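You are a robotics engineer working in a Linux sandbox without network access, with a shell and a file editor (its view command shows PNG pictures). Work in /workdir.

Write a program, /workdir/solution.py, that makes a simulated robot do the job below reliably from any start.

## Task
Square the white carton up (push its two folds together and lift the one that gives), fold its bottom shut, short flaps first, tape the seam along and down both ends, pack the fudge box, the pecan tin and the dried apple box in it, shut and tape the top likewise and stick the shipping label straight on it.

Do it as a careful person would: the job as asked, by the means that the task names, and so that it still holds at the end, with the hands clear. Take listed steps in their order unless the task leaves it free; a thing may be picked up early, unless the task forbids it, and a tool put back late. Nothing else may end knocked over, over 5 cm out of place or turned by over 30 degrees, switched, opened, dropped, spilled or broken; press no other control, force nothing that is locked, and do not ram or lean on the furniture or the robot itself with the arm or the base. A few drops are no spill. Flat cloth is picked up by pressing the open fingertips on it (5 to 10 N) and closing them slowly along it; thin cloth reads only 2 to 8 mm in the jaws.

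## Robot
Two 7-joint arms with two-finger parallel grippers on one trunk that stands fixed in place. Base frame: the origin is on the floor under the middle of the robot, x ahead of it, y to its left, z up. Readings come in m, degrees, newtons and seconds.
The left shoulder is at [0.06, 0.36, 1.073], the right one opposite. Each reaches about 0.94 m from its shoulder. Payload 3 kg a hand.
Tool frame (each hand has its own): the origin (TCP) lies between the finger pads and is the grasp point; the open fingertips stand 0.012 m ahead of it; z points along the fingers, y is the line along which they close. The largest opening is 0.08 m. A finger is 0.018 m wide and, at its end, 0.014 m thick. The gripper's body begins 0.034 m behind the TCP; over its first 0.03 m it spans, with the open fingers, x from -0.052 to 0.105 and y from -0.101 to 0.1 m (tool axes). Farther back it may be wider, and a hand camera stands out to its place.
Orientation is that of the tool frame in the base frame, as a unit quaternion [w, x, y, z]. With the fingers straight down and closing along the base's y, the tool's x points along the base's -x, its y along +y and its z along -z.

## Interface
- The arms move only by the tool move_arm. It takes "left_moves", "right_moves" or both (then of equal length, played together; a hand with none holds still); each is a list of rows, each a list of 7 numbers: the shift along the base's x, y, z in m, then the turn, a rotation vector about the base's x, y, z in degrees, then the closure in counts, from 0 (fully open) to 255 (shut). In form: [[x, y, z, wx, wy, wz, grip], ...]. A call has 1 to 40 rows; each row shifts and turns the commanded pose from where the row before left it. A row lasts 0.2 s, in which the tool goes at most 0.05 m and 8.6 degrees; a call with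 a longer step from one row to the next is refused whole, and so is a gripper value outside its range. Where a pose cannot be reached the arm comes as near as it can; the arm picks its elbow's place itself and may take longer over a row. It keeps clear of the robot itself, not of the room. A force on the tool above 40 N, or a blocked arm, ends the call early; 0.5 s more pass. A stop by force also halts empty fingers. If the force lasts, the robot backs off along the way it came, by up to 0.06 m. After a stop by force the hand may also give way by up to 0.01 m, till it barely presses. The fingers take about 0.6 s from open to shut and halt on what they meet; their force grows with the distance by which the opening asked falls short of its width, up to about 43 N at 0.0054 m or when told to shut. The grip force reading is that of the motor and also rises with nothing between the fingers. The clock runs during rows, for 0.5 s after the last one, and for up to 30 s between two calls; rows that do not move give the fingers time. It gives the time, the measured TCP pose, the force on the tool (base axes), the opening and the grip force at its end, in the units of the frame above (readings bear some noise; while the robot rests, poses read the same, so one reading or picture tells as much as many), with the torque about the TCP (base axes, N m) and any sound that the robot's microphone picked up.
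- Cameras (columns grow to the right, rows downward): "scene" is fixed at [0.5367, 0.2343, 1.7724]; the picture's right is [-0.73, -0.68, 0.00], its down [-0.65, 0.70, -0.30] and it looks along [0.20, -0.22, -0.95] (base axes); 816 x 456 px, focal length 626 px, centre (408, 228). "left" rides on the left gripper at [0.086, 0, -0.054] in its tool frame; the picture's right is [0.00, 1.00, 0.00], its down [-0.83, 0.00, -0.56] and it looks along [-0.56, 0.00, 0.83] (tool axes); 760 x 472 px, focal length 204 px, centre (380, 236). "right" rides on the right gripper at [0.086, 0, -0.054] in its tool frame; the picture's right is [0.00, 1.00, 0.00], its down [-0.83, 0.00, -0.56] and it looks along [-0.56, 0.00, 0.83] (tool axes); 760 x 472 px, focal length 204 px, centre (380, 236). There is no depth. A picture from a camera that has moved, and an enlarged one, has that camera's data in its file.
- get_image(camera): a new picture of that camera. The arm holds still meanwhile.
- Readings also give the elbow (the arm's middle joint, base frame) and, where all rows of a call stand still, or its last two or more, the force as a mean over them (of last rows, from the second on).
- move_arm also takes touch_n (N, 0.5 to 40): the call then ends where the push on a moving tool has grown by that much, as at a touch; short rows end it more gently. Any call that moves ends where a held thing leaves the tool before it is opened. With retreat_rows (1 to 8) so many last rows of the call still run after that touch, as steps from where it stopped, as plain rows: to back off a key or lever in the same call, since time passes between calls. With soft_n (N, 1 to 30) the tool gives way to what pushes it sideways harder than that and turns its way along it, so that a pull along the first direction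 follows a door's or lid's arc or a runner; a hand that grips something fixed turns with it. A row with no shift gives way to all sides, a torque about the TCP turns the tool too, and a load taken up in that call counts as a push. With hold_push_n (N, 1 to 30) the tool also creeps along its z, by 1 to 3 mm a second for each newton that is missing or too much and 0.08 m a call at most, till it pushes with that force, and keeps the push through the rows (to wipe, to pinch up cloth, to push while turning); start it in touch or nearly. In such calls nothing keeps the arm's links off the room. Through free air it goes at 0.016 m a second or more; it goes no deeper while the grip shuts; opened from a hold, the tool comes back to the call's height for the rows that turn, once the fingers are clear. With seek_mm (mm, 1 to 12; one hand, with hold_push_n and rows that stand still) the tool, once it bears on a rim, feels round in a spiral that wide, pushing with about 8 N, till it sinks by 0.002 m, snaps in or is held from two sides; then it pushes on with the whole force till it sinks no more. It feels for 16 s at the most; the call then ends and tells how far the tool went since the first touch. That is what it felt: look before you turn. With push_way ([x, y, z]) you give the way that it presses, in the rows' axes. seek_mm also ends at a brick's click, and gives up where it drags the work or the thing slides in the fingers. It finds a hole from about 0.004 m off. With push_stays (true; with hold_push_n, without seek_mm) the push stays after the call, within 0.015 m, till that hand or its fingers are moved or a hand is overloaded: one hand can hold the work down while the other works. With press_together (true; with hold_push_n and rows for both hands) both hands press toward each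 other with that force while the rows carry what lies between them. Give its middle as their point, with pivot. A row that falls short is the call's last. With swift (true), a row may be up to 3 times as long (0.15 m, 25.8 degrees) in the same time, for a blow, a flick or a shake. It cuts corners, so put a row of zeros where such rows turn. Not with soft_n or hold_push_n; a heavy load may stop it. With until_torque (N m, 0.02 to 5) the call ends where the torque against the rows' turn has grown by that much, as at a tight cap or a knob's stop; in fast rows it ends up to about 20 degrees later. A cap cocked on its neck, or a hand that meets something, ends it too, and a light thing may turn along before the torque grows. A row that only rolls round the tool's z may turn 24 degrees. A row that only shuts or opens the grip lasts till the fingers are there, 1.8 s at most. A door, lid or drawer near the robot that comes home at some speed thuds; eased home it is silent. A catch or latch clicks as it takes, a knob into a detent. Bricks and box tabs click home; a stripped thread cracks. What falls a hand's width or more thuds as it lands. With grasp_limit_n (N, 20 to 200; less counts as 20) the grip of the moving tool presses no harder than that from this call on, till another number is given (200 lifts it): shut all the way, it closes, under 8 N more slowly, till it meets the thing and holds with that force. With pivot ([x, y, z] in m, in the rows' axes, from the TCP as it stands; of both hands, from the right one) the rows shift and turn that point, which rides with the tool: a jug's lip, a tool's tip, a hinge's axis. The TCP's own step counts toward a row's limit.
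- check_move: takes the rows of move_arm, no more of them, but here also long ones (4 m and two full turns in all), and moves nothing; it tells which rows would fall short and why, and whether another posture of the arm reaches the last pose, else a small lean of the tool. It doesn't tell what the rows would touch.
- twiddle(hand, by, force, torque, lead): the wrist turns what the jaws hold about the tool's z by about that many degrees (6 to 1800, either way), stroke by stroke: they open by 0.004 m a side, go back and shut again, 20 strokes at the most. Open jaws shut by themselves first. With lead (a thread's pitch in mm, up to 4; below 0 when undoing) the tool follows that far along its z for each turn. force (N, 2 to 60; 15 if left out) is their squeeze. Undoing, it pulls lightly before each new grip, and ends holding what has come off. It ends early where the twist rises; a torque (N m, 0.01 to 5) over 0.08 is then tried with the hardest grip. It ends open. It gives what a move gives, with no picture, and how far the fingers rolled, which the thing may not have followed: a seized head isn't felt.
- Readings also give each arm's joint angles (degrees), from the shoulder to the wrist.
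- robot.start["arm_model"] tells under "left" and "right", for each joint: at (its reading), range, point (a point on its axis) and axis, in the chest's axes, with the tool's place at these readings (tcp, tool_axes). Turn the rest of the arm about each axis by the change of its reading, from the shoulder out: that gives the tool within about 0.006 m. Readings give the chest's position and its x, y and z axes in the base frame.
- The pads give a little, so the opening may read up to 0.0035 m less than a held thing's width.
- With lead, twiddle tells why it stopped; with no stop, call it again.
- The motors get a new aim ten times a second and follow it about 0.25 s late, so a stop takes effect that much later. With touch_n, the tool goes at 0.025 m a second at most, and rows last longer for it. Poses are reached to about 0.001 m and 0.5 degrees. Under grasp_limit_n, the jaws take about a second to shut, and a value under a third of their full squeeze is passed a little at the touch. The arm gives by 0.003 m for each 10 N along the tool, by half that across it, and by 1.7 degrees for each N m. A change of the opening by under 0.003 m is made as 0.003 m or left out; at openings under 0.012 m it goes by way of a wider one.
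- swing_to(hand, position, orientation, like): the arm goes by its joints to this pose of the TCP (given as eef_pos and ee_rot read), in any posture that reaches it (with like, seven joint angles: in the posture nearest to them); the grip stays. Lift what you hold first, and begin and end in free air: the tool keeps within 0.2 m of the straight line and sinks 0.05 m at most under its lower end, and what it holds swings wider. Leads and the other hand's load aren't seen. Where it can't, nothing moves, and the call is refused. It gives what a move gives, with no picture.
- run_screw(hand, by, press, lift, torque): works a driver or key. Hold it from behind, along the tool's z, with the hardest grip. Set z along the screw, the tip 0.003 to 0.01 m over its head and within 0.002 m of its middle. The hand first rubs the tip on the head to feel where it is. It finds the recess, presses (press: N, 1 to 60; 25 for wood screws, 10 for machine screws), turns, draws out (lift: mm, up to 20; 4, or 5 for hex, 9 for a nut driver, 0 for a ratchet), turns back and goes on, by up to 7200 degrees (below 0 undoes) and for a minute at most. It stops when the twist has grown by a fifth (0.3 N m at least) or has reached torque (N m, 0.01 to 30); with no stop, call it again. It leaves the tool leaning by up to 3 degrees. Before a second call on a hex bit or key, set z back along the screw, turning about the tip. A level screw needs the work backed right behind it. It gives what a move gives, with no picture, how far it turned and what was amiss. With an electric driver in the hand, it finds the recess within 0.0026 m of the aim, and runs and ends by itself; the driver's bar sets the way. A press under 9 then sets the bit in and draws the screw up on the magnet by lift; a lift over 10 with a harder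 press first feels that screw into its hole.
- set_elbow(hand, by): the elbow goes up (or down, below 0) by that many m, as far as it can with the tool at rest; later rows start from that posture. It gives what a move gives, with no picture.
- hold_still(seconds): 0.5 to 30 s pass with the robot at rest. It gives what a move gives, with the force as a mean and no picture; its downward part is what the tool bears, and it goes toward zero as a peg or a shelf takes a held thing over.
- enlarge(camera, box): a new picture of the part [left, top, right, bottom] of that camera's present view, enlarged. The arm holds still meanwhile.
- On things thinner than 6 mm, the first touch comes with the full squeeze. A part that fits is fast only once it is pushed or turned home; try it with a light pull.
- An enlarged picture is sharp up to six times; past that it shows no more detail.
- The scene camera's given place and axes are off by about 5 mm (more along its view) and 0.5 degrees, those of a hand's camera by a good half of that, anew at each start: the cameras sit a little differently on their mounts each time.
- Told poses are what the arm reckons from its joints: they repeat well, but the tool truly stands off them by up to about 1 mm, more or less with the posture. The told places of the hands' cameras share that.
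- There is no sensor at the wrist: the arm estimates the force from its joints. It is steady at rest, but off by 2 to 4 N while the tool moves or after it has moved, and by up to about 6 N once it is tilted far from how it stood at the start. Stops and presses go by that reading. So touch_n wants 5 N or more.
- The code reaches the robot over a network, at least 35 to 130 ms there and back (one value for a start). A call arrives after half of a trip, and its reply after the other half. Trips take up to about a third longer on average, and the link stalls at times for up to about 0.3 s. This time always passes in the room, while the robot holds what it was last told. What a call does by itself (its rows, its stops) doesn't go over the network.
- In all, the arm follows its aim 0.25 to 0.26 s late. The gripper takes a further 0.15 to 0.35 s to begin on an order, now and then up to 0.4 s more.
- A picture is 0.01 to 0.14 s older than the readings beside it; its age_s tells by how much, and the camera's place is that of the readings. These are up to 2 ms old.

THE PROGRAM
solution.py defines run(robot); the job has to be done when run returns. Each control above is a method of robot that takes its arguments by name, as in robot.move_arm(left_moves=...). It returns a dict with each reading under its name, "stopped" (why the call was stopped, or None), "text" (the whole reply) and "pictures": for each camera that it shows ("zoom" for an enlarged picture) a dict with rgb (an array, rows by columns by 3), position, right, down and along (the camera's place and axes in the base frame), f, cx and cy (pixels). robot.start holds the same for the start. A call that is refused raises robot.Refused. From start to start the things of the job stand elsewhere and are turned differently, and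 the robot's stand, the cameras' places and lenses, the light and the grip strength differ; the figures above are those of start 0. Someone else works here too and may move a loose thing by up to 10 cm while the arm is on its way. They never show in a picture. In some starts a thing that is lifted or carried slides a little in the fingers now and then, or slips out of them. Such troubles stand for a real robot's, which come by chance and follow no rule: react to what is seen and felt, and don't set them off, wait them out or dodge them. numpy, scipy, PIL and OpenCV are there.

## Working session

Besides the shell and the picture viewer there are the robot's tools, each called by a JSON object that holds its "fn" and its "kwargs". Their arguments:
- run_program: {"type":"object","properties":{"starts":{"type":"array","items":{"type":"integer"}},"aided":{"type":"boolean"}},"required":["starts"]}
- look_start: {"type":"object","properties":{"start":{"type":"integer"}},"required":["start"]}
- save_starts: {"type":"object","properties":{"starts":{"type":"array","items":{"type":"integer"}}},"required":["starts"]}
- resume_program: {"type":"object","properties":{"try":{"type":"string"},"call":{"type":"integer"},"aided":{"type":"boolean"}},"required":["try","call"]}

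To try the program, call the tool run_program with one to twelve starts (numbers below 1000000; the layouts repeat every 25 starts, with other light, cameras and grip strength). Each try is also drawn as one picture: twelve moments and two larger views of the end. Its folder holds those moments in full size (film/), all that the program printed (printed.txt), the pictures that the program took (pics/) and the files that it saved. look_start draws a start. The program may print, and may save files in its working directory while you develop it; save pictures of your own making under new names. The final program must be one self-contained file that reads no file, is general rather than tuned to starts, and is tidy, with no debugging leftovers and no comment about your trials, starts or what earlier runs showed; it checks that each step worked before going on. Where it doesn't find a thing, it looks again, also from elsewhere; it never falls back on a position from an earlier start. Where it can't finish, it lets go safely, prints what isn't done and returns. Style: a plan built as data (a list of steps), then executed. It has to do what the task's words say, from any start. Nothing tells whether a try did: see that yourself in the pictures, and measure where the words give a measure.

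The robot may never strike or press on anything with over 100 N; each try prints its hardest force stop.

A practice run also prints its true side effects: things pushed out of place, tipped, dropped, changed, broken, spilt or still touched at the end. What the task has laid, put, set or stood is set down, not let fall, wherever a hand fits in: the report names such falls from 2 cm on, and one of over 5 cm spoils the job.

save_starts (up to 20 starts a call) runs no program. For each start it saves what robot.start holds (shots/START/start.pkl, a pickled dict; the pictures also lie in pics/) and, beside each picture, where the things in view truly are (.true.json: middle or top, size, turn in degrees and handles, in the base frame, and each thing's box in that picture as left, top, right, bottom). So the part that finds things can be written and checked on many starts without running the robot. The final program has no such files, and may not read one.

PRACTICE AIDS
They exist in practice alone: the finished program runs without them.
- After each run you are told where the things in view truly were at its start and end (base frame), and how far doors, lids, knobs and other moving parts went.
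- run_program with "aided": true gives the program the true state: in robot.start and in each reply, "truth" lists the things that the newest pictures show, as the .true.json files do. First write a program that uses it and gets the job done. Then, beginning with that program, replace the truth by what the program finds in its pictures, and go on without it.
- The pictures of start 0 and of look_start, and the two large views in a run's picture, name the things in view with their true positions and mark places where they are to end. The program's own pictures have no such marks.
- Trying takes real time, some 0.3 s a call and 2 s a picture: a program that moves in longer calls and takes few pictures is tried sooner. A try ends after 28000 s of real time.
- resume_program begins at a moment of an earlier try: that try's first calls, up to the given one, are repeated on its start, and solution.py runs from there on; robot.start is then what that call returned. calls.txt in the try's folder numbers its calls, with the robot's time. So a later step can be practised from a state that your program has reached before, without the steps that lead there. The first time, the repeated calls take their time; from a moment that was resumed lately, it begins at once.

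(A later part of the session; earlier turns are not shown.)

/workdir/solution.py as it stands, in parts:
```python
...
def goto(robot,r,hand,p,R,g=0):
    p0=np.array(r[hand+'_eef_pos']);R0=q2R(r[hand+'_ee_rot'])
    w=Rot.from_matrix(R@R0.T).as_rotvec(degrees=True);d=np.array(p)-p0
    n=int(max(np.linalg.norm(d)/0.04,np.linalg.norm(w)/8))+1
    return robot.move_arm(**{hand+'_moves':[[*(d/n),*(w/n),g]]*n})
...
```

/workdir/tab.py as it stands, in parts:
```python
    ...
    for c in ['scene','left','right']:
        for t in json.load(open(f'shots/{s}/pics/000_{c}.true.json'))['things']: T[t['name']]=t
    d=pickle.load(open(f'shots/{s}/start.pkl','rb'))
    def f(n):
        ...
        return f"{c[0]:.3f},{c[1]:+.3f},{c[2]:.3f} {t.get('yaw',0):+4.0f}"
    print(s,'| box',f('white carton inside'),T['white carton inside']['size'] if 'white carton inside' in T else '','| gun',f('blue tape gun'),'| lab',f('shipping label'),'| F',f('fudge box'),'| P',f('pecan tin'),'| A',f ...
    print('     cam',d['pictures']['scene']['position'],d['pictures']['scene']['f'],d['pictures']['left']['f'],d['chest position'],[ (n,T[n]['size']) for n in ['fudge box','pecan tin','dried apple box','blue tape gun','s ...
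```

View /workdir/v/a.png

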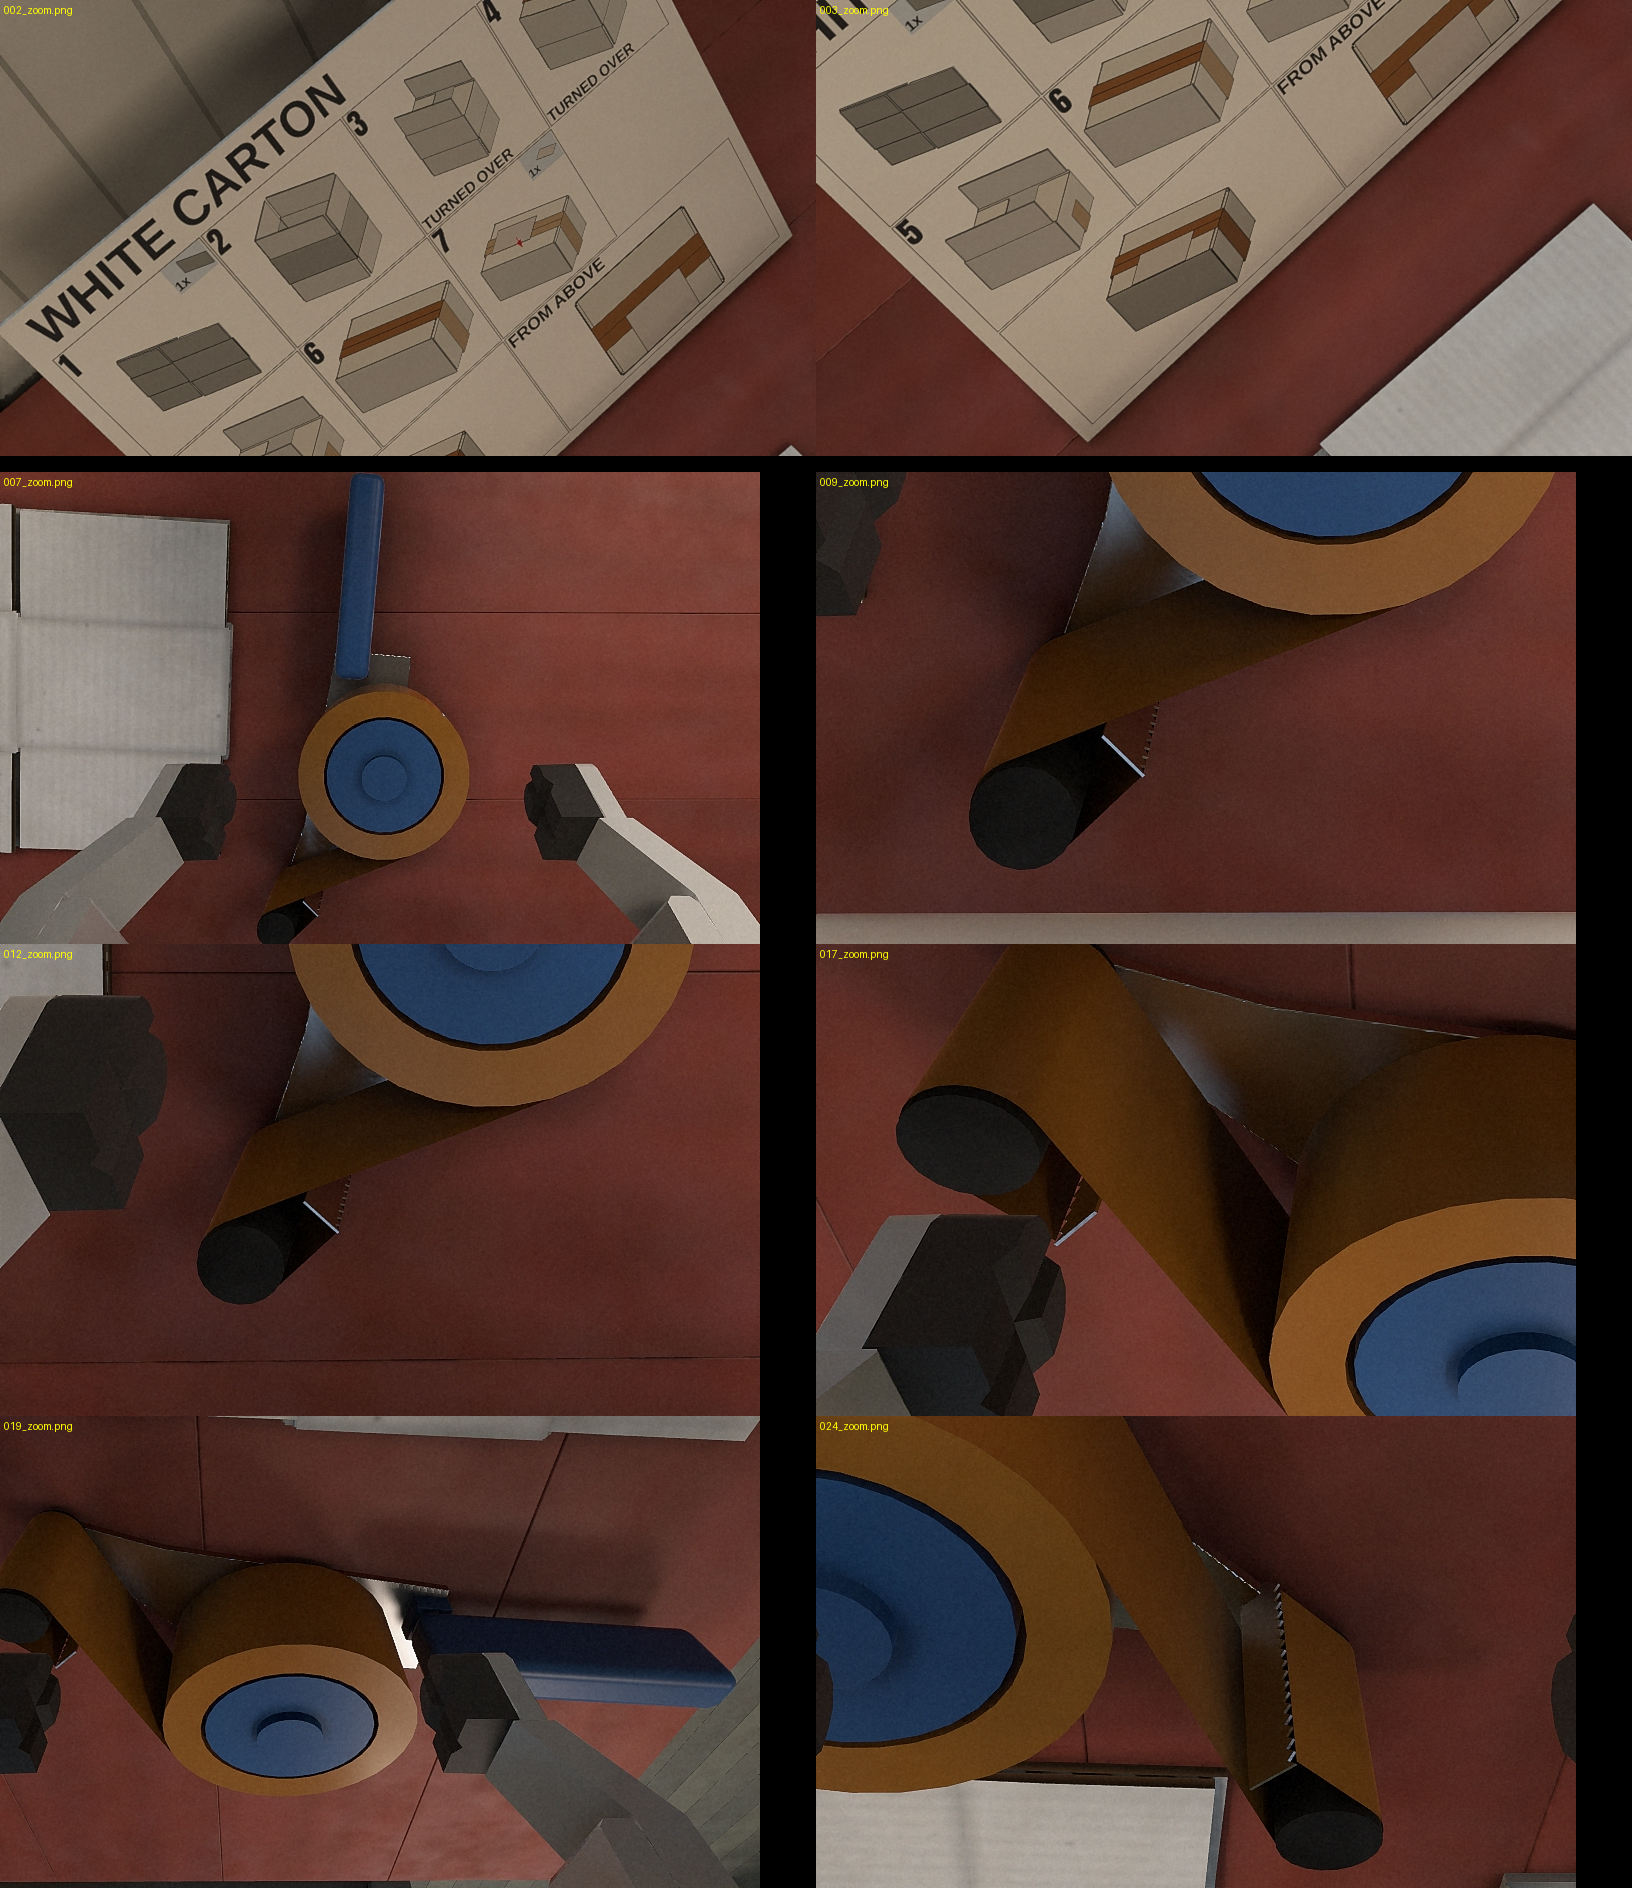

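View /workdir/runs/004_start0/film.png

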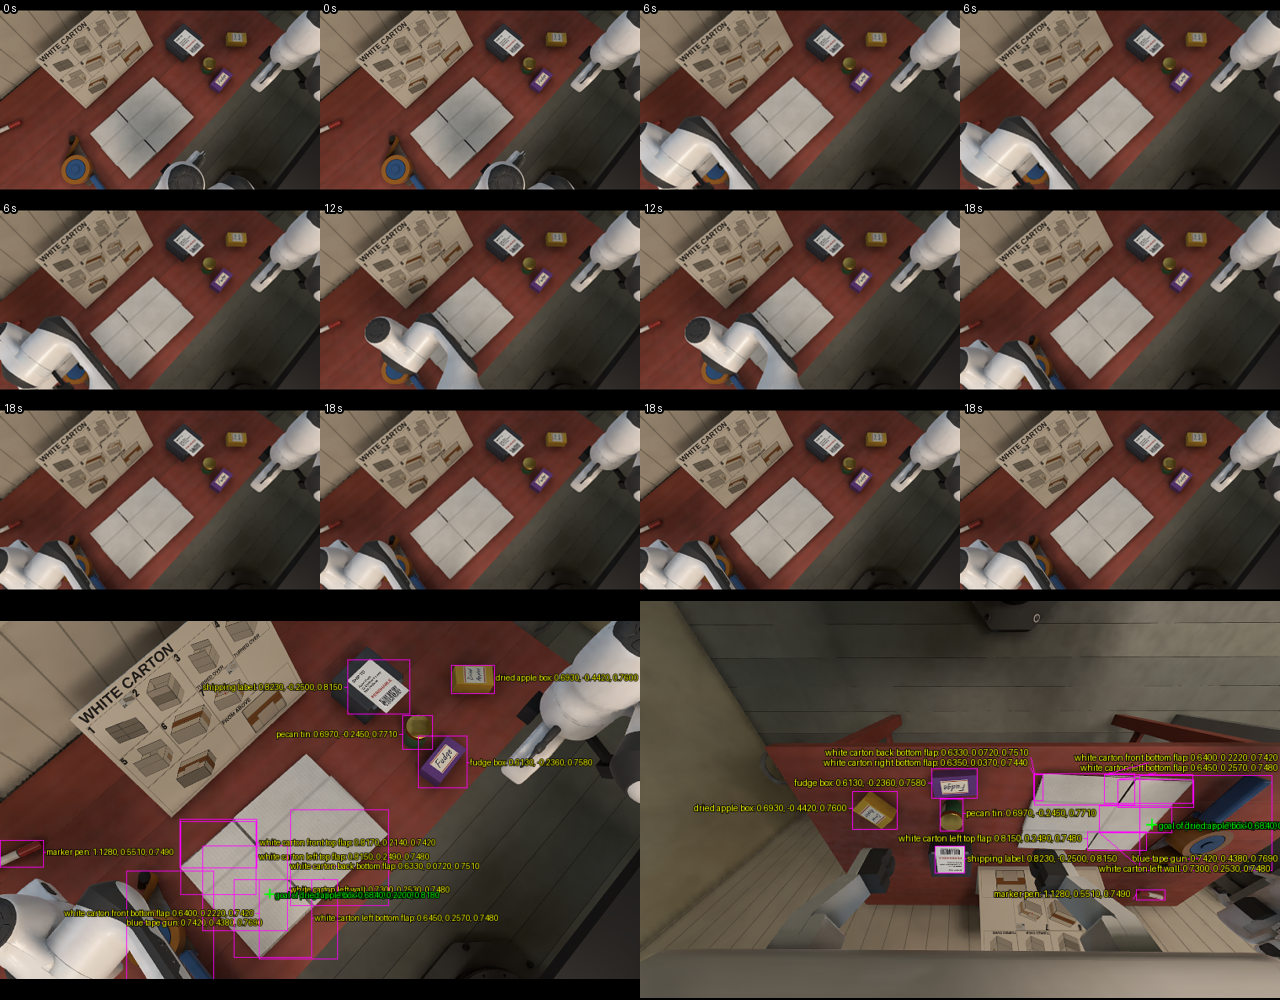

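```bash
cd /workdir; ls runs/004_start0/pics runs/004_start0/film; cat runs/004_start0/pics/007_zoom.json; python3 -c "import mujoco; print(mujoco.__version__)"
```

```text
runs/004_start0/film:
00_0s.png
01_0s.png
02_6s.png
03_6s.png
04_6s.png
05_12s.png
06_12s.png
07_18s.png
08_18s.png
09_18s.png
10_18s.png
11_18s.png

runs/004_start0/pics:
000_left.json
000_left.png
000_right.json
000_right.png
000_scene.json
000_scene.png
002_zoom.json
002_zoom.png
003_zoom.json
003_zoom.png
006_left.json
006_left.png
007_zoom.json
007_zoom.png
008_left.json
008_left.png
009_zoom.json
009_zoom.png
011_left.json
011_left.png
012_zoom.json
012_zoom.png
016_left.json
016_left.png
017_zoom.json
017_zoom.png
018_left.json
018_left.png
019_zoom.json
019_zoom.png
023_left.json
023_left.png
024_zoom.json
024_zoom.png
{"position": [0.6938, 0.4406, 1.032], "right": [-0.0036, 1.0, 0.0016], "down": [0.9982, 0.0034, 0.0587], "along": [0.0587, 0.0019, -0.9982], "f": 388.3, "cx": 381.9, "cy": 192.3, "age_s": 0.025}3.10.0
```

```bash
cd /workdir; cat > devu.py <<'E'
import json,numpy as np,cv2
from PIL import Image
def load(f):
    p=json.load(open(f.replace('.png','.json')))
    for k in('position','right','down','along'): p[k]=np.array(p[k])
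    p['rgb']=np.array(Image.open(f).convert('RGB'));return p
def ray(p,u,v):
    d=p['along']+(u-p['cx'])/p['f']*p['right']+(v-p['cy'])/p['f']*p['down'];return d/np.linalg.norm(d)
def onz(p,u,v,z):
    d=ray(p,u,v);return p['position']+d*(z-p['position'][2])/d[2]
def tri(obs):
    A=np.zeros((3,3));b=np.zeros(3)
    for p,u,v in obs:
        d=ray(p,u,v);M=np.eye(3)-np.outer(d,d);A+=M;b+=M@p['position']
    x=np.linalg.solve(A,b)
    return x,[round(float(np.linalg.norm(np.cross(x-p['position'],ray(p,u,v)))),4) for p,u,v in obs]
def ortho(p,z,x0,x1,y0,y1,res):
    xs=np.arange(x1,x0,-res);ys=np.arange(y1,y0,-res)
    X,Y=np.meshgrid(xs,ys,indexing='ij')
    d=np.stack([X,Y,np.full_like(X,z)],-1)-p['position'];zz=d@p['along']
    u=p['cx']+p['f']*(d@p['right'])/zz;v=p['cy']+p['f']*(d@p['down'])/zz
    return cv2.remap(p['rgb'],(u-0.5).astype('f4'),(v-0.5).astype('f4'),cv2.INTER_LINEAR)
E
python3 -c "
from devu import *
np.set_printoptions(precision=4,suppress=True)
P={k:load(f'runs/004_start0/pics/{k:03d}_zoom.png') for k in (7,9,12,17,19,24)}
print('roller top',tri([(P[7],275,929-472),(P[9],1022-816,820-472),(P[12],240,1262-944),(P[17],970-816,1139-944),(P[24],1329-816,1840-1416)]))
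print('blade tip top',tri([(P[7],318,916-472),(P[9],1144-816,776-472),(P[12],338,1232-944),(P[17],1056-816,1244-944),(P[24],1296-816,1762-1416)]))
print('blade root top',tri([(P[7],304,902-472),(P[9],1102-816,737-472),(P[12],304,1202-944),(P[17],1096-816,1213-944),(P[24],1252-816,1789-1416)]))
print('hub',tri([(P[7],384,779-472),(P[19],290,1738-1416)]))
for n,uv,z in [('roll l',(299,303),.795),('roll r',(469,303),.795),('roll t',(384,691-472),.795),('roll b',(384,860-472),.795),('h1',(351,3),.785),('h2',(384,5),.785),('h3',(336,676-472),.785),('h4',(368,678-472),.785),('pl',(410,657-472),.742),('rl',(257,929-472),.795),('rr',(293,929-472),.795)]: print(n,onz(P[7],*uv,z))
Image.fromarray(np.hstack([ortho(P[7],.795,0.57,0.92,0.35,0.53,0.0004),ortho(P[12],.795,0.57,0.92,0.35,0.53,0.0004)])).save('v/a.png')
"
```

```text
roller top (array([0.8794, 0.3734, 0.7929]), [0.0009, 0.0006, 0.0006, 0.0012, 0.0005])
blade tip top (array([0.8705, 0.4009, 0.7922]), [0.0005, 0.0004, 0.0004, 0.0015, 0.0009])
blade root top (array([0.8612, 0.3919, 0.7925]), [0.0005, 0.0006, 0.0004, 0.0015, 0.0008])
hub (array([0.7801, 0.4429, 0.7954]), [0.001, 0.001])
roll l [0.7768 0.3898 0.795 ]
roll r [0.7765 0.4955 0.795 ]
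roll t [0.7242 0.4424 0.795 ]
roll b [0.8313 0.4428 0.795 ]
h1 [0.5909 0.4215 0.785 ]
h2 [0.5921 0.442  0.785 ]
h3 [0.7159 0.4118 0.785 ]
h4 [0.7171 0.4322 0.785 ]
pl [0.7053 0.4621 0.742 ]
rl [0.8768 0.3621 0.795 ]
rr [0.8768 0.385  0.795 ]
```

View /workdir/v/a.png

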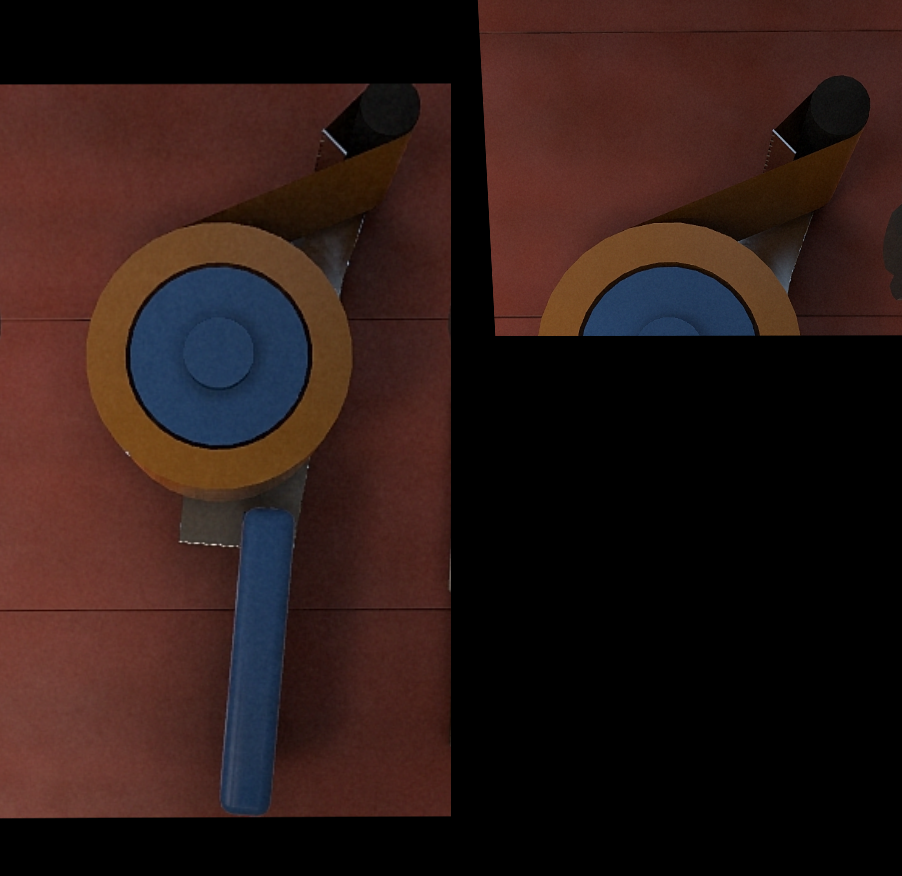

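```bash
cd /workdir; cat > lay.py <<'E'
from devu import *
import pickle
tiles=[]
for s in range(25):
    T={}
    for c in ['scene','left','right']:
        for t in json.load(open(f'shots/{s}/pics/000_{c}.true.json'))['things']: T[t['name']]=t
    d=pickle.load(open(f'shots/{s}/start.pkl','rb'))
    res=0.0033;x0,x1,y0,y1=0.35,1.2,-0.55,0.80
    im=ortho(d['pictures']['scene'],0.75,x0,x1,y0,y1,res)
    def px(p): return (int((y1-p[1])/res),int((x1-p[0])/res))
    def rect(c,sz,yaw,col):
        a=np.radians(yaw);e=np.array([np.cos(a),np.sin(a)]);f=np.array([-e[1],e[0]])
        cv2.polylines(im,[np.array([px(np.array(c[:2])+e*sz[0]/2*i+f*sz[1]/2*j) for i,j in((1,1),(1,-1),(-1,-1),(-1,1))])],True,col,1)
    for n,t in T.items():
        if 'size' in t and 'centre' in t and 'carton' not in n: rect(t['centre'],t['size'],t['yaw'],(0,255,255))
    t=T['white carton inside'];a=np.radians(t['yaw']);e=np.array([np.cos(a),np.sin(a)]);f=np.array([-e[1],e[0]])
    rect(np.array(t['top'][:2])+e*0.075+f*0.044,(0.37,0.25),t['yaw'],(0,255,0))
    for y in(.36,-.36): cv2.circle(im,px((0.06,y)),int(.79/res),(255,255,0),1)
    cv2.putText(im,str(s),(3,14),0,0.5,(255,255,255),1)
    tiles.append(im)
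tiles+= [np.zeros_like(im)]*3
Image.fromarray(np.vstack([np.hstack(tiles[i:i+4]) for i in range(0,28,4)])).save('v/a.png')
E
python3 lay.py
```

```text
(no output)
```

View /workdir/v/a.png

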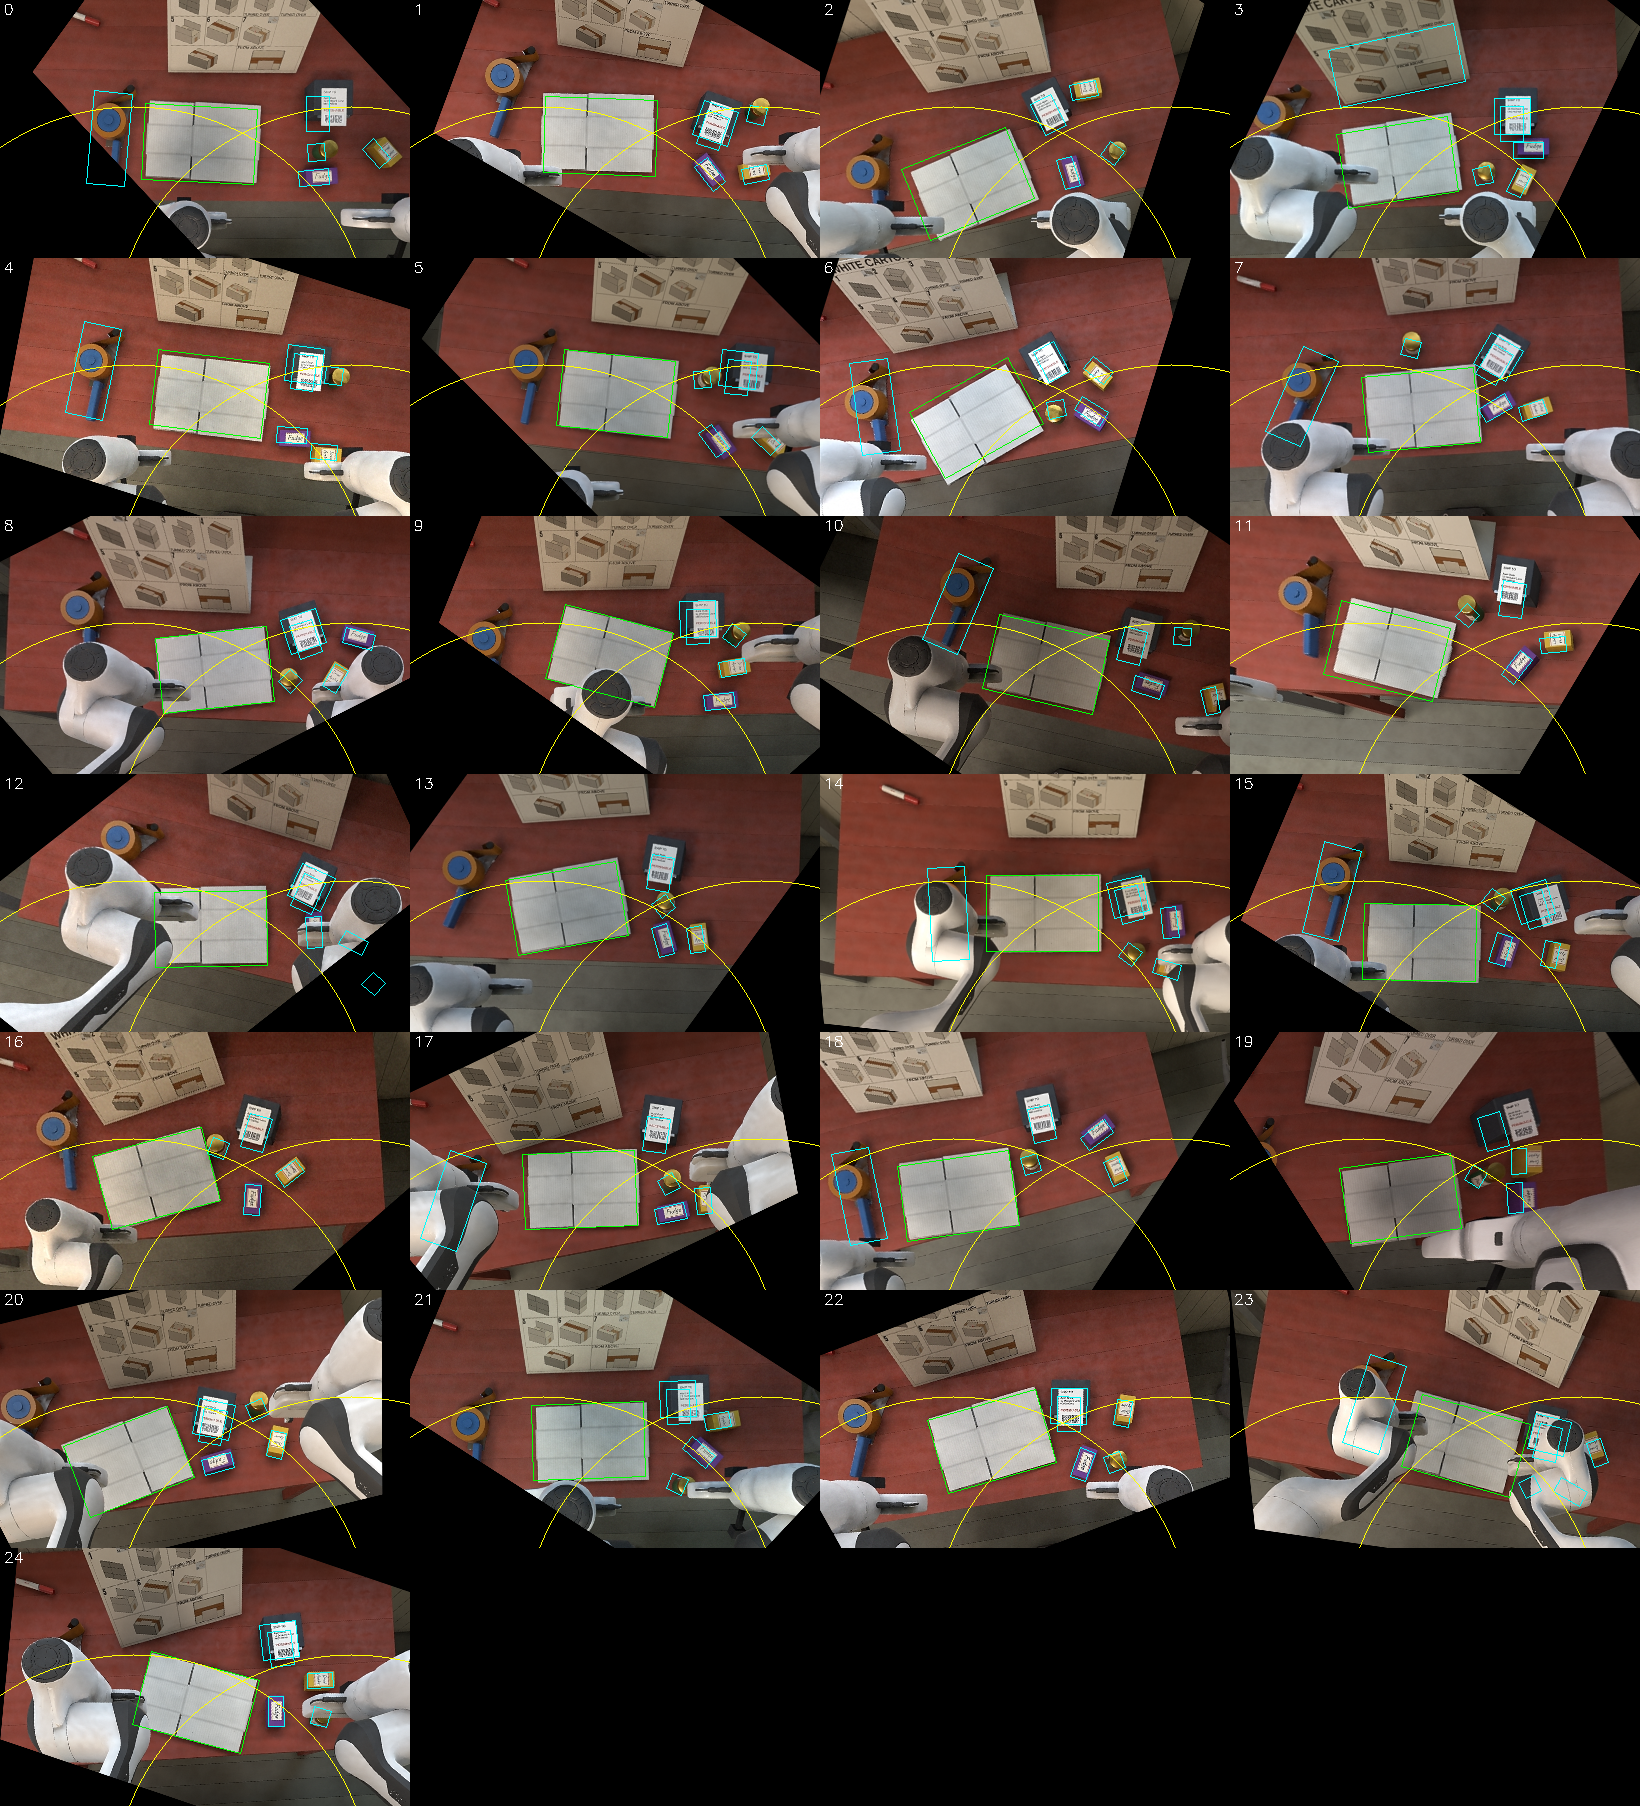

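```bash
cd /workdir; mkdir -p dev; cat > dev/lib.py <<'E'
import numpy as np, json, math
from scipy.spatial.transform import Rotation as Rot
np.set_printoptions(precision=4,suppress=True,linewidth=160)
X,Y,Z=np.eye(3)
TZ=0.74
def unit(v): v=np.asarray(v,float);return v/np.linalg.norm(v)
def q2R(q): return Rot.from_quat([q[1],q[2],q[3],q[0]]).as_matrix()
def R2q(R): q=Rot.from_matrix(R).as_quat();return [float(q[3]),float(q[0]),float(q[1]),float(q[2])]
def rot(axis,deg): return Rot.from_rotvec(unit(axis)*np.radians(deg)).as_matrix()
def rv(R): return Rot.from_matrix(R).as_rotvec(degrees=True)
def tool(z,cam):
    z=unit(z);x=np.asarray(cam,float);x=unit(x-z*(x@z));return np.column_stack([x,np.cross(z,x),z])
DOWN=tool(-Z,-X)
def G(w): return float(np.clip(255*(1-w/0.08),0,255))
def proj(pic,p):
    d=np.array(p)-pic['position'];z=d@pic['along']
    return pic['cx']+pic['f']*(d@pic['right'])/z,pic['cy']+pic['f']*(d@pic['down'])/z
class Rig:
    def __init__(s,robot,grip=(0,0)):
        s.robot=robot;s.r=robot.start;s.grip={'left':grip[0],'right':grip[1]};s.T={};s.cmd={};s.note(s.r);s.sync();s.n=0
    def pose(s,h): return np.array(s.r[h+'_eef_pos']),q2R(s.r[h+'_ee_rot'])
    def sync(s):
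        for h in('left','right'): s.cmd[h]=s.pose(h)
    def note(s,r):
        if 'left_eef_pos' in r: s.r=r
        s.seen=set()
        for t in r.get('truth',[]) or []: s.T[t['name']]=t;s.seen.add(t['name'])
    def F(s,h): return np.array(s.r[h+'_force'])
    def go(s,left=None,right=None,v=0.04,w=8,**kw):
        """left/right: waypoint or list of waypoints (p,R[,grip]); both lists equally long"""
        W={h:([x] if isinstance(x,tuple) else list(x)) for h,x in(('left',left),('right',right)) if x is not None}
        n=max(len(x) for x in W.values());rows={h:[] for h in W};cur={h:s.cmd[h] for h in W}
        for i in range(n):
            d={};k=1
            for h in W:
                wp=W[h][min(i,len(W[h])-1)]
                p=cur[h][0] if wp[0] is None else np.array(wp[0],float);R=cur[h][1] if wp[1] is None else wp[1]
                if len(wp)>2: s.grip[h]=wp[2]
                d[h]=(p-cur[h][0],rv(R@cur[h][1].T));cur[h]=(p,R)
                k=max(k,math.ceil(np.linalg.norm(d[h][0])/v-1e-6),math.ceil(np.linalg.norm(d[h][1])/w-1e-6))
            for h in W: rows[h]+=[[*map(float,d[h][0]/k),*map(float,d[h][1]/k),float(s.grip[h])]]*k
        m=len(next(iter(rows.values())))
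        for a in range(0,m,40):
            r=s.robot.move_arm(**{h+'_moves':rows[h][a:a+40] for h in W},**kw);s.note(r);s.n+=1
            if r['stopped']:
                print('  STOP:',r['stopped']);s.sync();return False
        s.cmd.update(cur)
        for h in W:
            e=s.pose(h)[0]-cur[h][0]
            if np.linalg.norm(e)>0.004: print('  off',h,e,rv(s.pose(h)[1]@cur[h][1].T))
        if any(k in kw for k in('hold_push_n','soft_n')): s.sync()
        return True
    def swing(s,h,p,R,like=None):
        kw={} if like is None else {'like':list(map(float,like))}
        r=s.robot.swing_to(hand=h,position=list(map(float,p)),orientation=R2q(R),**kw);s.note(r);s.cmd[h]=(np.array(p),R)
    def wait(s,t): s.note(s.robot.hold_still(seconds=t))
    def pic(s,cam): r=s.robot.get_image(camera=cam);s.note(r);return r['pictures'][cam]
    def zoom(s,p,half=0.25,cam='scene'):
        pic=s.robot.start['pictures'].get(cam) if cam=='scene' and 'scene' in s.robot.start['pictures'] else None
        if pic is None:
            pic=getattr(s,'sc',None) if cam=='scene' else None
            if pic is None:
                pic=s.pic(cam)
                if cam=='scene': s.sc=pic
        u,v=proj(pic,p);w=pic['f']*half/((np.array(p)-pic['position'])@pic['along']);H,Wd=pic['rgb'].shape[:2];h=w*H/Wd
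        w=min(w,Wd/2);h=min(h,H/2);u=np.clip(u,w,Wd-w);v=np.clip(v,h,H-h)
        r=s.robot.enlarge(camera=cam,box=[int(u-w),int(v-h),int(u+w),int(v+h)]);s.note(r);return r['pictures']['zoom']
    def show(s,tag=''):
        a=' '.join(f"{n[13:].replace('bottom','B').replace('top','T').replace(' flap','').replace(' ','')}={t['now']:.0f}" for n,t in sorted(s.T.items()) if 'now' in t and n in s.seen)
        c=s.T.get('white carton inside') if 'white carton inside' in s.seen else None
        print(f"[{s.r['clock']:.0f}s] {tag}: {a} | in {c and (c['top'],c['yaw'])} | FL {s.F('left')} FR {s.F('right')}")
E
cat > mk.sh <<'E'
#!/bin/bash
cat dev/lib.py "$@" > solution.py && python3 -m py_compile solution.py
E
chmod +x mk.sh
cat > dev/e1.py <<'E'
def run(robot):
    g=Rig(robot)
    t=g.T['white carton inside'];a=np.radians(t['yaw']);u=-np.array([np.cos(a),np.sin(a),0]);v=np.cross(u,Z)
    C=np.array(t['top'])+v*0.044;C[2]=TZ
    P=lambda a,b,c:C+a*u+b*v+c*Z
    g.show('start')
    RL=rot(v,-30)@tool(-Z,-u)   # hand leans out to the left
    RL=tool(-Z*np.cos(.5)-u*np.sin(.5),-u)
    RR=tool(-Z*np.cos(.2)+v*np.sin(.2),-u)
    g.go(left=(P(.135,0,.15),rot(Z,0)@tool(-Z,-v),255),right=(P(-.285,0,.15),tool(-Z,-v),255))
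    RL=tool(-Z*np.cos(.3)+v*np.sin(.3),-v);RR=tool(-Z*np.cos(.3)+v*np.sin(.3),-v)
    g.go(left=(P(.135,0,.03),RL),right=(P(-.285,0,.03),RR))
    g.go(left=(P(.135,0,0.0),RL),touch_n=6);print(g.r['text'])
    g.wait(1);print(g.r['text'])
    zl=g.pose('left')[0][2]-TZ
    g.go(left=(P(.135,0,zl+.002),RL),right=(P(-.285,0,zl+.002),RR));print(g.r['text'])
    g.zoom(P(-.07,0,0),.35)
    g.go(left=(P(.122,0,zl+.002),RL),right=(P(-.272,0,zl+.002),RR),v=.004);g.show('near');print(g.pose('left')[0]-g.cmd['left'][0])
    for k in range(4):
        g.go(right=(P(-.270+k*.002,0,zl+.002),RR),v=.004);g.show('push');print(g.pose('left')[0]-g.cmd['left'][0],g.pose('right')[0]-g.cmd['right'][0])
    for th in(5,10,15,20,30,40,50):
        g.go(right=(P(-.11-.15*np.cos(np.radians(th))-.005,0,zl+.002+.15*np.sin(np.radians(th))),RR),v=.006);g.show(f'th{th}')
    g.zoom(P(-.07,0,0),.35)
    g.go(right=(g.cmd['right'][0]-u*.06+Z*.05,None),v=.01);g.show('released')
    g.wait(3);g.show('3s')
    g.zoom(P(-.07,0,0),.35)
E
./mk.sh dev/e1.py
```

```text
(no output)
```

{"fn": "run_program", "kwargs": {"starts": [25], "aided": true}}

```text
start 25: the program ran to its end; ended at 27 s after 22 calls; force stops 0; side effects: none; picture: runs/005_start25/film.png
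truly, at the start (base frame, m): white carton middle [0.728, 0.218, 0.742], turned -93.0 degrees; fudge box middle [0.613, -0.236, 0.758], turned -86.0 degrees; white carton inside top [0.684, 0.22, 0.818], turned -93.0 degrees; pecan tin middle [0.697, -0.245, 0.771], turned 3.0 degrees; dried apple box middle [0.693, -0.442, 0.76], turned -48.0 degrees; shipping label middle [0.823, -0.25, 0.815], turned -90.0 degrees; white carton left bottom flap middle [0.645, 0.257, 0.748], turned to 0.0 degrees (shut 90.0, open 0.0); white carton front bottom flap middle [0.64, 0.222, 0.742], turned to 0.0 degrees (shut 90.0, open 0.0); white carton left wall middle [0.73, 0.253, 0.748], turned to 2.0 degrees (shut 90.0, open 0.0); white carton back bottom flap middle [0.633, 0.072, 0.751], turned to 0.0 degrees (shut 90.0, open 0.0); label feeder middle [0.849, -0.25, 0.777], turned -90.0 degrees; blue tape gun middle [0.742, 0.438, 0.769], turned -5.0 degrees; white carton right bottom flap middle [0.635, 0.037, 0.744], turned to -0.0 degrees (shut 90.0, open 0.0); white carton back wall middle [0.722, 0.068, 0.751], turned to 178.0 degrees (shut 90.0, open 0.0); white carton left top flap middle [0.815, 0.25, 0.748], turned to 0.0 degrees (shut 90.0, open 0.0); white carton front top flap middle [0.817, 0.214, 0.742], turned to 0.0 degrees (shut 90.0, open 0.0)
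truly, at the end (base frame, m): white carton middle [0.73, 0.226, 0.742], turned -93.0 degrees; fudge box middle [0.613, -0.236, 0.758], turned -86.0 degrees; white carton inside top [0.685, 0.228, 0.818], turned -93.0 degrees; pecan tin middle [0.697, -0.245, 0.771], turned 3.0 degrees; dried apple box middle [0.693, -0.442, 0.76], turned -48.0 degrees; shipping label middle [0.823, -0.25, 0.815], turned -90.0 degrees; white carton left wall middle [0.731, 0.261, 0.748], turned to 2.0 degrees (shut 90.0, open 0.0); blue tape gun middle [0.743, 0.438, 0.769], turned -5.0 degrees; white carton left bottom flap middle [0.647, 0.266, 0.748], turned to 0.0 degrees (shut 90.0, open 0.0); white carton left top flap middle [0.816, 0.257, 0.748], turned to 0.0 degrees (shut 90.0, open 0.0); white carton front bottom flap middle [0.641, 0.231, 0.742], turned to 0.0 degrees (shut 90.0, open 0.0); white carton front top flap middle [0.818, 0.221, 0.742], turned to 0.0 degrees (shut 90.0, open 0.0); white carton right wall middle [0.72, 0.041, 0.744], turned to 2.0 degrees (shut 90.0, open 0.0); white carton back wall middle [0.722, 0.076, 0.751], turned to 178.0 degrees (shut 90.0, open 0.0); white carton right bottom flap middle [0.635, 0.046, 0.744], turned to -0.0 degrees (shut 90.0, open 0.0); white carton back bottom flap middle [0.633, 0.081, 0.751], turned to 0.0 degrees (shut 90.0, open 0.0)
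truly, parts that move: white carton left bottom flap turns from 90 (shut) to 0 (open) degrees: 0 at the start, 0 to 0 on the way, 0 at the end; white carton front bottom flap turns from 90 (shut) to 0 (open) degrees: 0 at the start, 0 to 0 on the way, 0 at the end; white carton left wall turns from 90 (shut) to 0 (open) degrees: 2 at the start, 2 to 2 on the way, 2 at the end; white carton back bottom flap turns from 90 (shut) to 0 (open) degrees: 0 at the start, 0 to 0 on the way, 0 at the end; white carton right bottom flap turns from 90 (shut) to 0 (open) degrees: -0 at the start, -0 to -0 on the way, -0 at the end; white carton back wall turns from 90 (shut) to 0 (open) degrees: 178 at the start, 178 to 178 on the way, 178 at the end; white carton left top flap turns from 90 (shut) to 0 (open) degrees: 0 at the start, 0 to 0 on the way, 0 at the end; white carton front top flap turns from 90 (shut) to 0 (open) degrees: 0 at the start, 0 to 0 on the way, 0 at the end
kwall=178 frontB=0 frontT=0 leftB=0 leftT=0 leftwall=2 rightB=-0 rightwall=2 | in ([0.684, 0.223, 0.818], -93.0) | FL [-0.6  1.5 -1.3] FR [ 1.6 -1.3  0. ]
[-0.     -0.0003  0.0002] [-0.0004 -0.0002  0.0001]
[10s] push: backB=0 backwall=178 frontB=0 frontT=0 leftB=0 leftT=0 leftwall=2 rightB=-0 rightwall=2 | in ([0.685, 0.225, 0.818], -93.0) | FL [-0.6  1.5 -1.2] FR [ 0.7 -0.7  1.3]
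[-0.     -0.0003  0.0003] [-0.0001  0.0003  0.0002]
[11s] push: backB=0 backwall=178 frontB=0 frontT=0 leftB=0 leftT=0 leftwall=2 rightB=-0 rightwall=2 | in ([0.685, 0.226, 0.819], -93.0) | FL [-0.6  1.5 -1.3] FR [ 0.  -1.   1.7]
[ 0.0001 -0.0003  0.0002] [ 0.0004 -0.0007  0.    ]
[12s] push: backB=0 backwall=178 frontB=0 frontT=0 leftB=0 leftT=0 leftwall=2 rightB=-0 rightwall=2 | in ([0.685, 0.228, 0.818], -93.0) | FL [-0.5  1.5 -1.3] FR [ 1.1 -0.4  1.5]
[-0.     -0.0003  0.0003] [ 0.0002 -0.0007  0.0002]
[13s] th5: backB=0 backwall=178 frontB=0 frontT=0 leftB=0 leftT=0 leftwall=2 rightB=-0 rightwall=2 | in ([0.685, 0.228, 0.818], -93.0) | FL [-0.6  1.4 -2.2] FR [ 1.2 -0.2 -0.2]
[14s] th10: backB=0 backwall=178 frontB=0 frontT=0 leftB=0 leftT=0 leftwall=2 rightB=-0 rightwall=2 | in ([0.685, 0.228, 0.818], -93.0) | FL [-0.7  1.4 -2.2] FR [ 1.6  1.3 -0.2]
[15s] th15: backB=0 backwall=178 frontB=0 frontT=0 leftB=0 leftT=0 leftwall=2 rightB=-0 rightwall=2 | in ([0.685, 0.228, 0.818], -93.0) | FL [-0.3  1.3 -2.2] FR [ 1.2 -0.6  0.1]
[16s] th20: backB=0 backwall=178 frontB=0 frontT=0 leftB=0 leftT=0 leftwall=2 rightB=-0 rightwall=2 | in ([0.685, 0.228, 0.818], -93.0) | FL [-0.3  1.3 -2.2] FR [ 0.3 -2.2 -0.4]
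[18s] th30: backB=0 backwall=178 frontB=0 frontT=0 leftB=0 leftT=0 leftwall=2 rightB=-0 rightwall=2 | in ([0.685, 0.228, 0.818], -93.0) | FL [-0.1  1.1 -2.4] FR [ 0.1 -0.6 -1.8]
[20s] th40: backB=0 backwall=178 frontB=0 frontT=0 leftB=0 leftT=0 leftwall=2 rightB=-0 rightwall=2 | in ([0.685, 0.228, 0.818], -93.0) | FL [-0.1  0.9 -2.4] FR [ 0.7 -0.7  0.4]
[21s] th50: backB=0 backwall=178 frontB=0 frontT=0 leftB=0 leftT=0 leftwall=2 rightB=-0 rightwall=2 | in ([0.685, 0.228, 0.818], -93.0) | FL [ 0.   1.  -2.5] FR [ 1.1 -0.4 -0.4]
[24s] released: backB=0 backwall=178 frontB=0 frontT=0 leftB=0 leftT=0 leftwall=2 rightB=-0 rightwall=2 | in ([0.685, 0.228, 0.818], -93.0) | FL [-1.5 -0.7 -1.3] FR [-1.2  0.5 -0.2]
[27s] 3s: backB=0 backwall=178 frontB=0 frontT=0 leftB=0 leftT=0 leftwall=2 rightB=-0 rightwall=2 | in ([0.685, 0.228, 0.818], -93.0) | FL [-1.5 -0.7 -1.3] FR [-1.1  0.4 -0.2]
```

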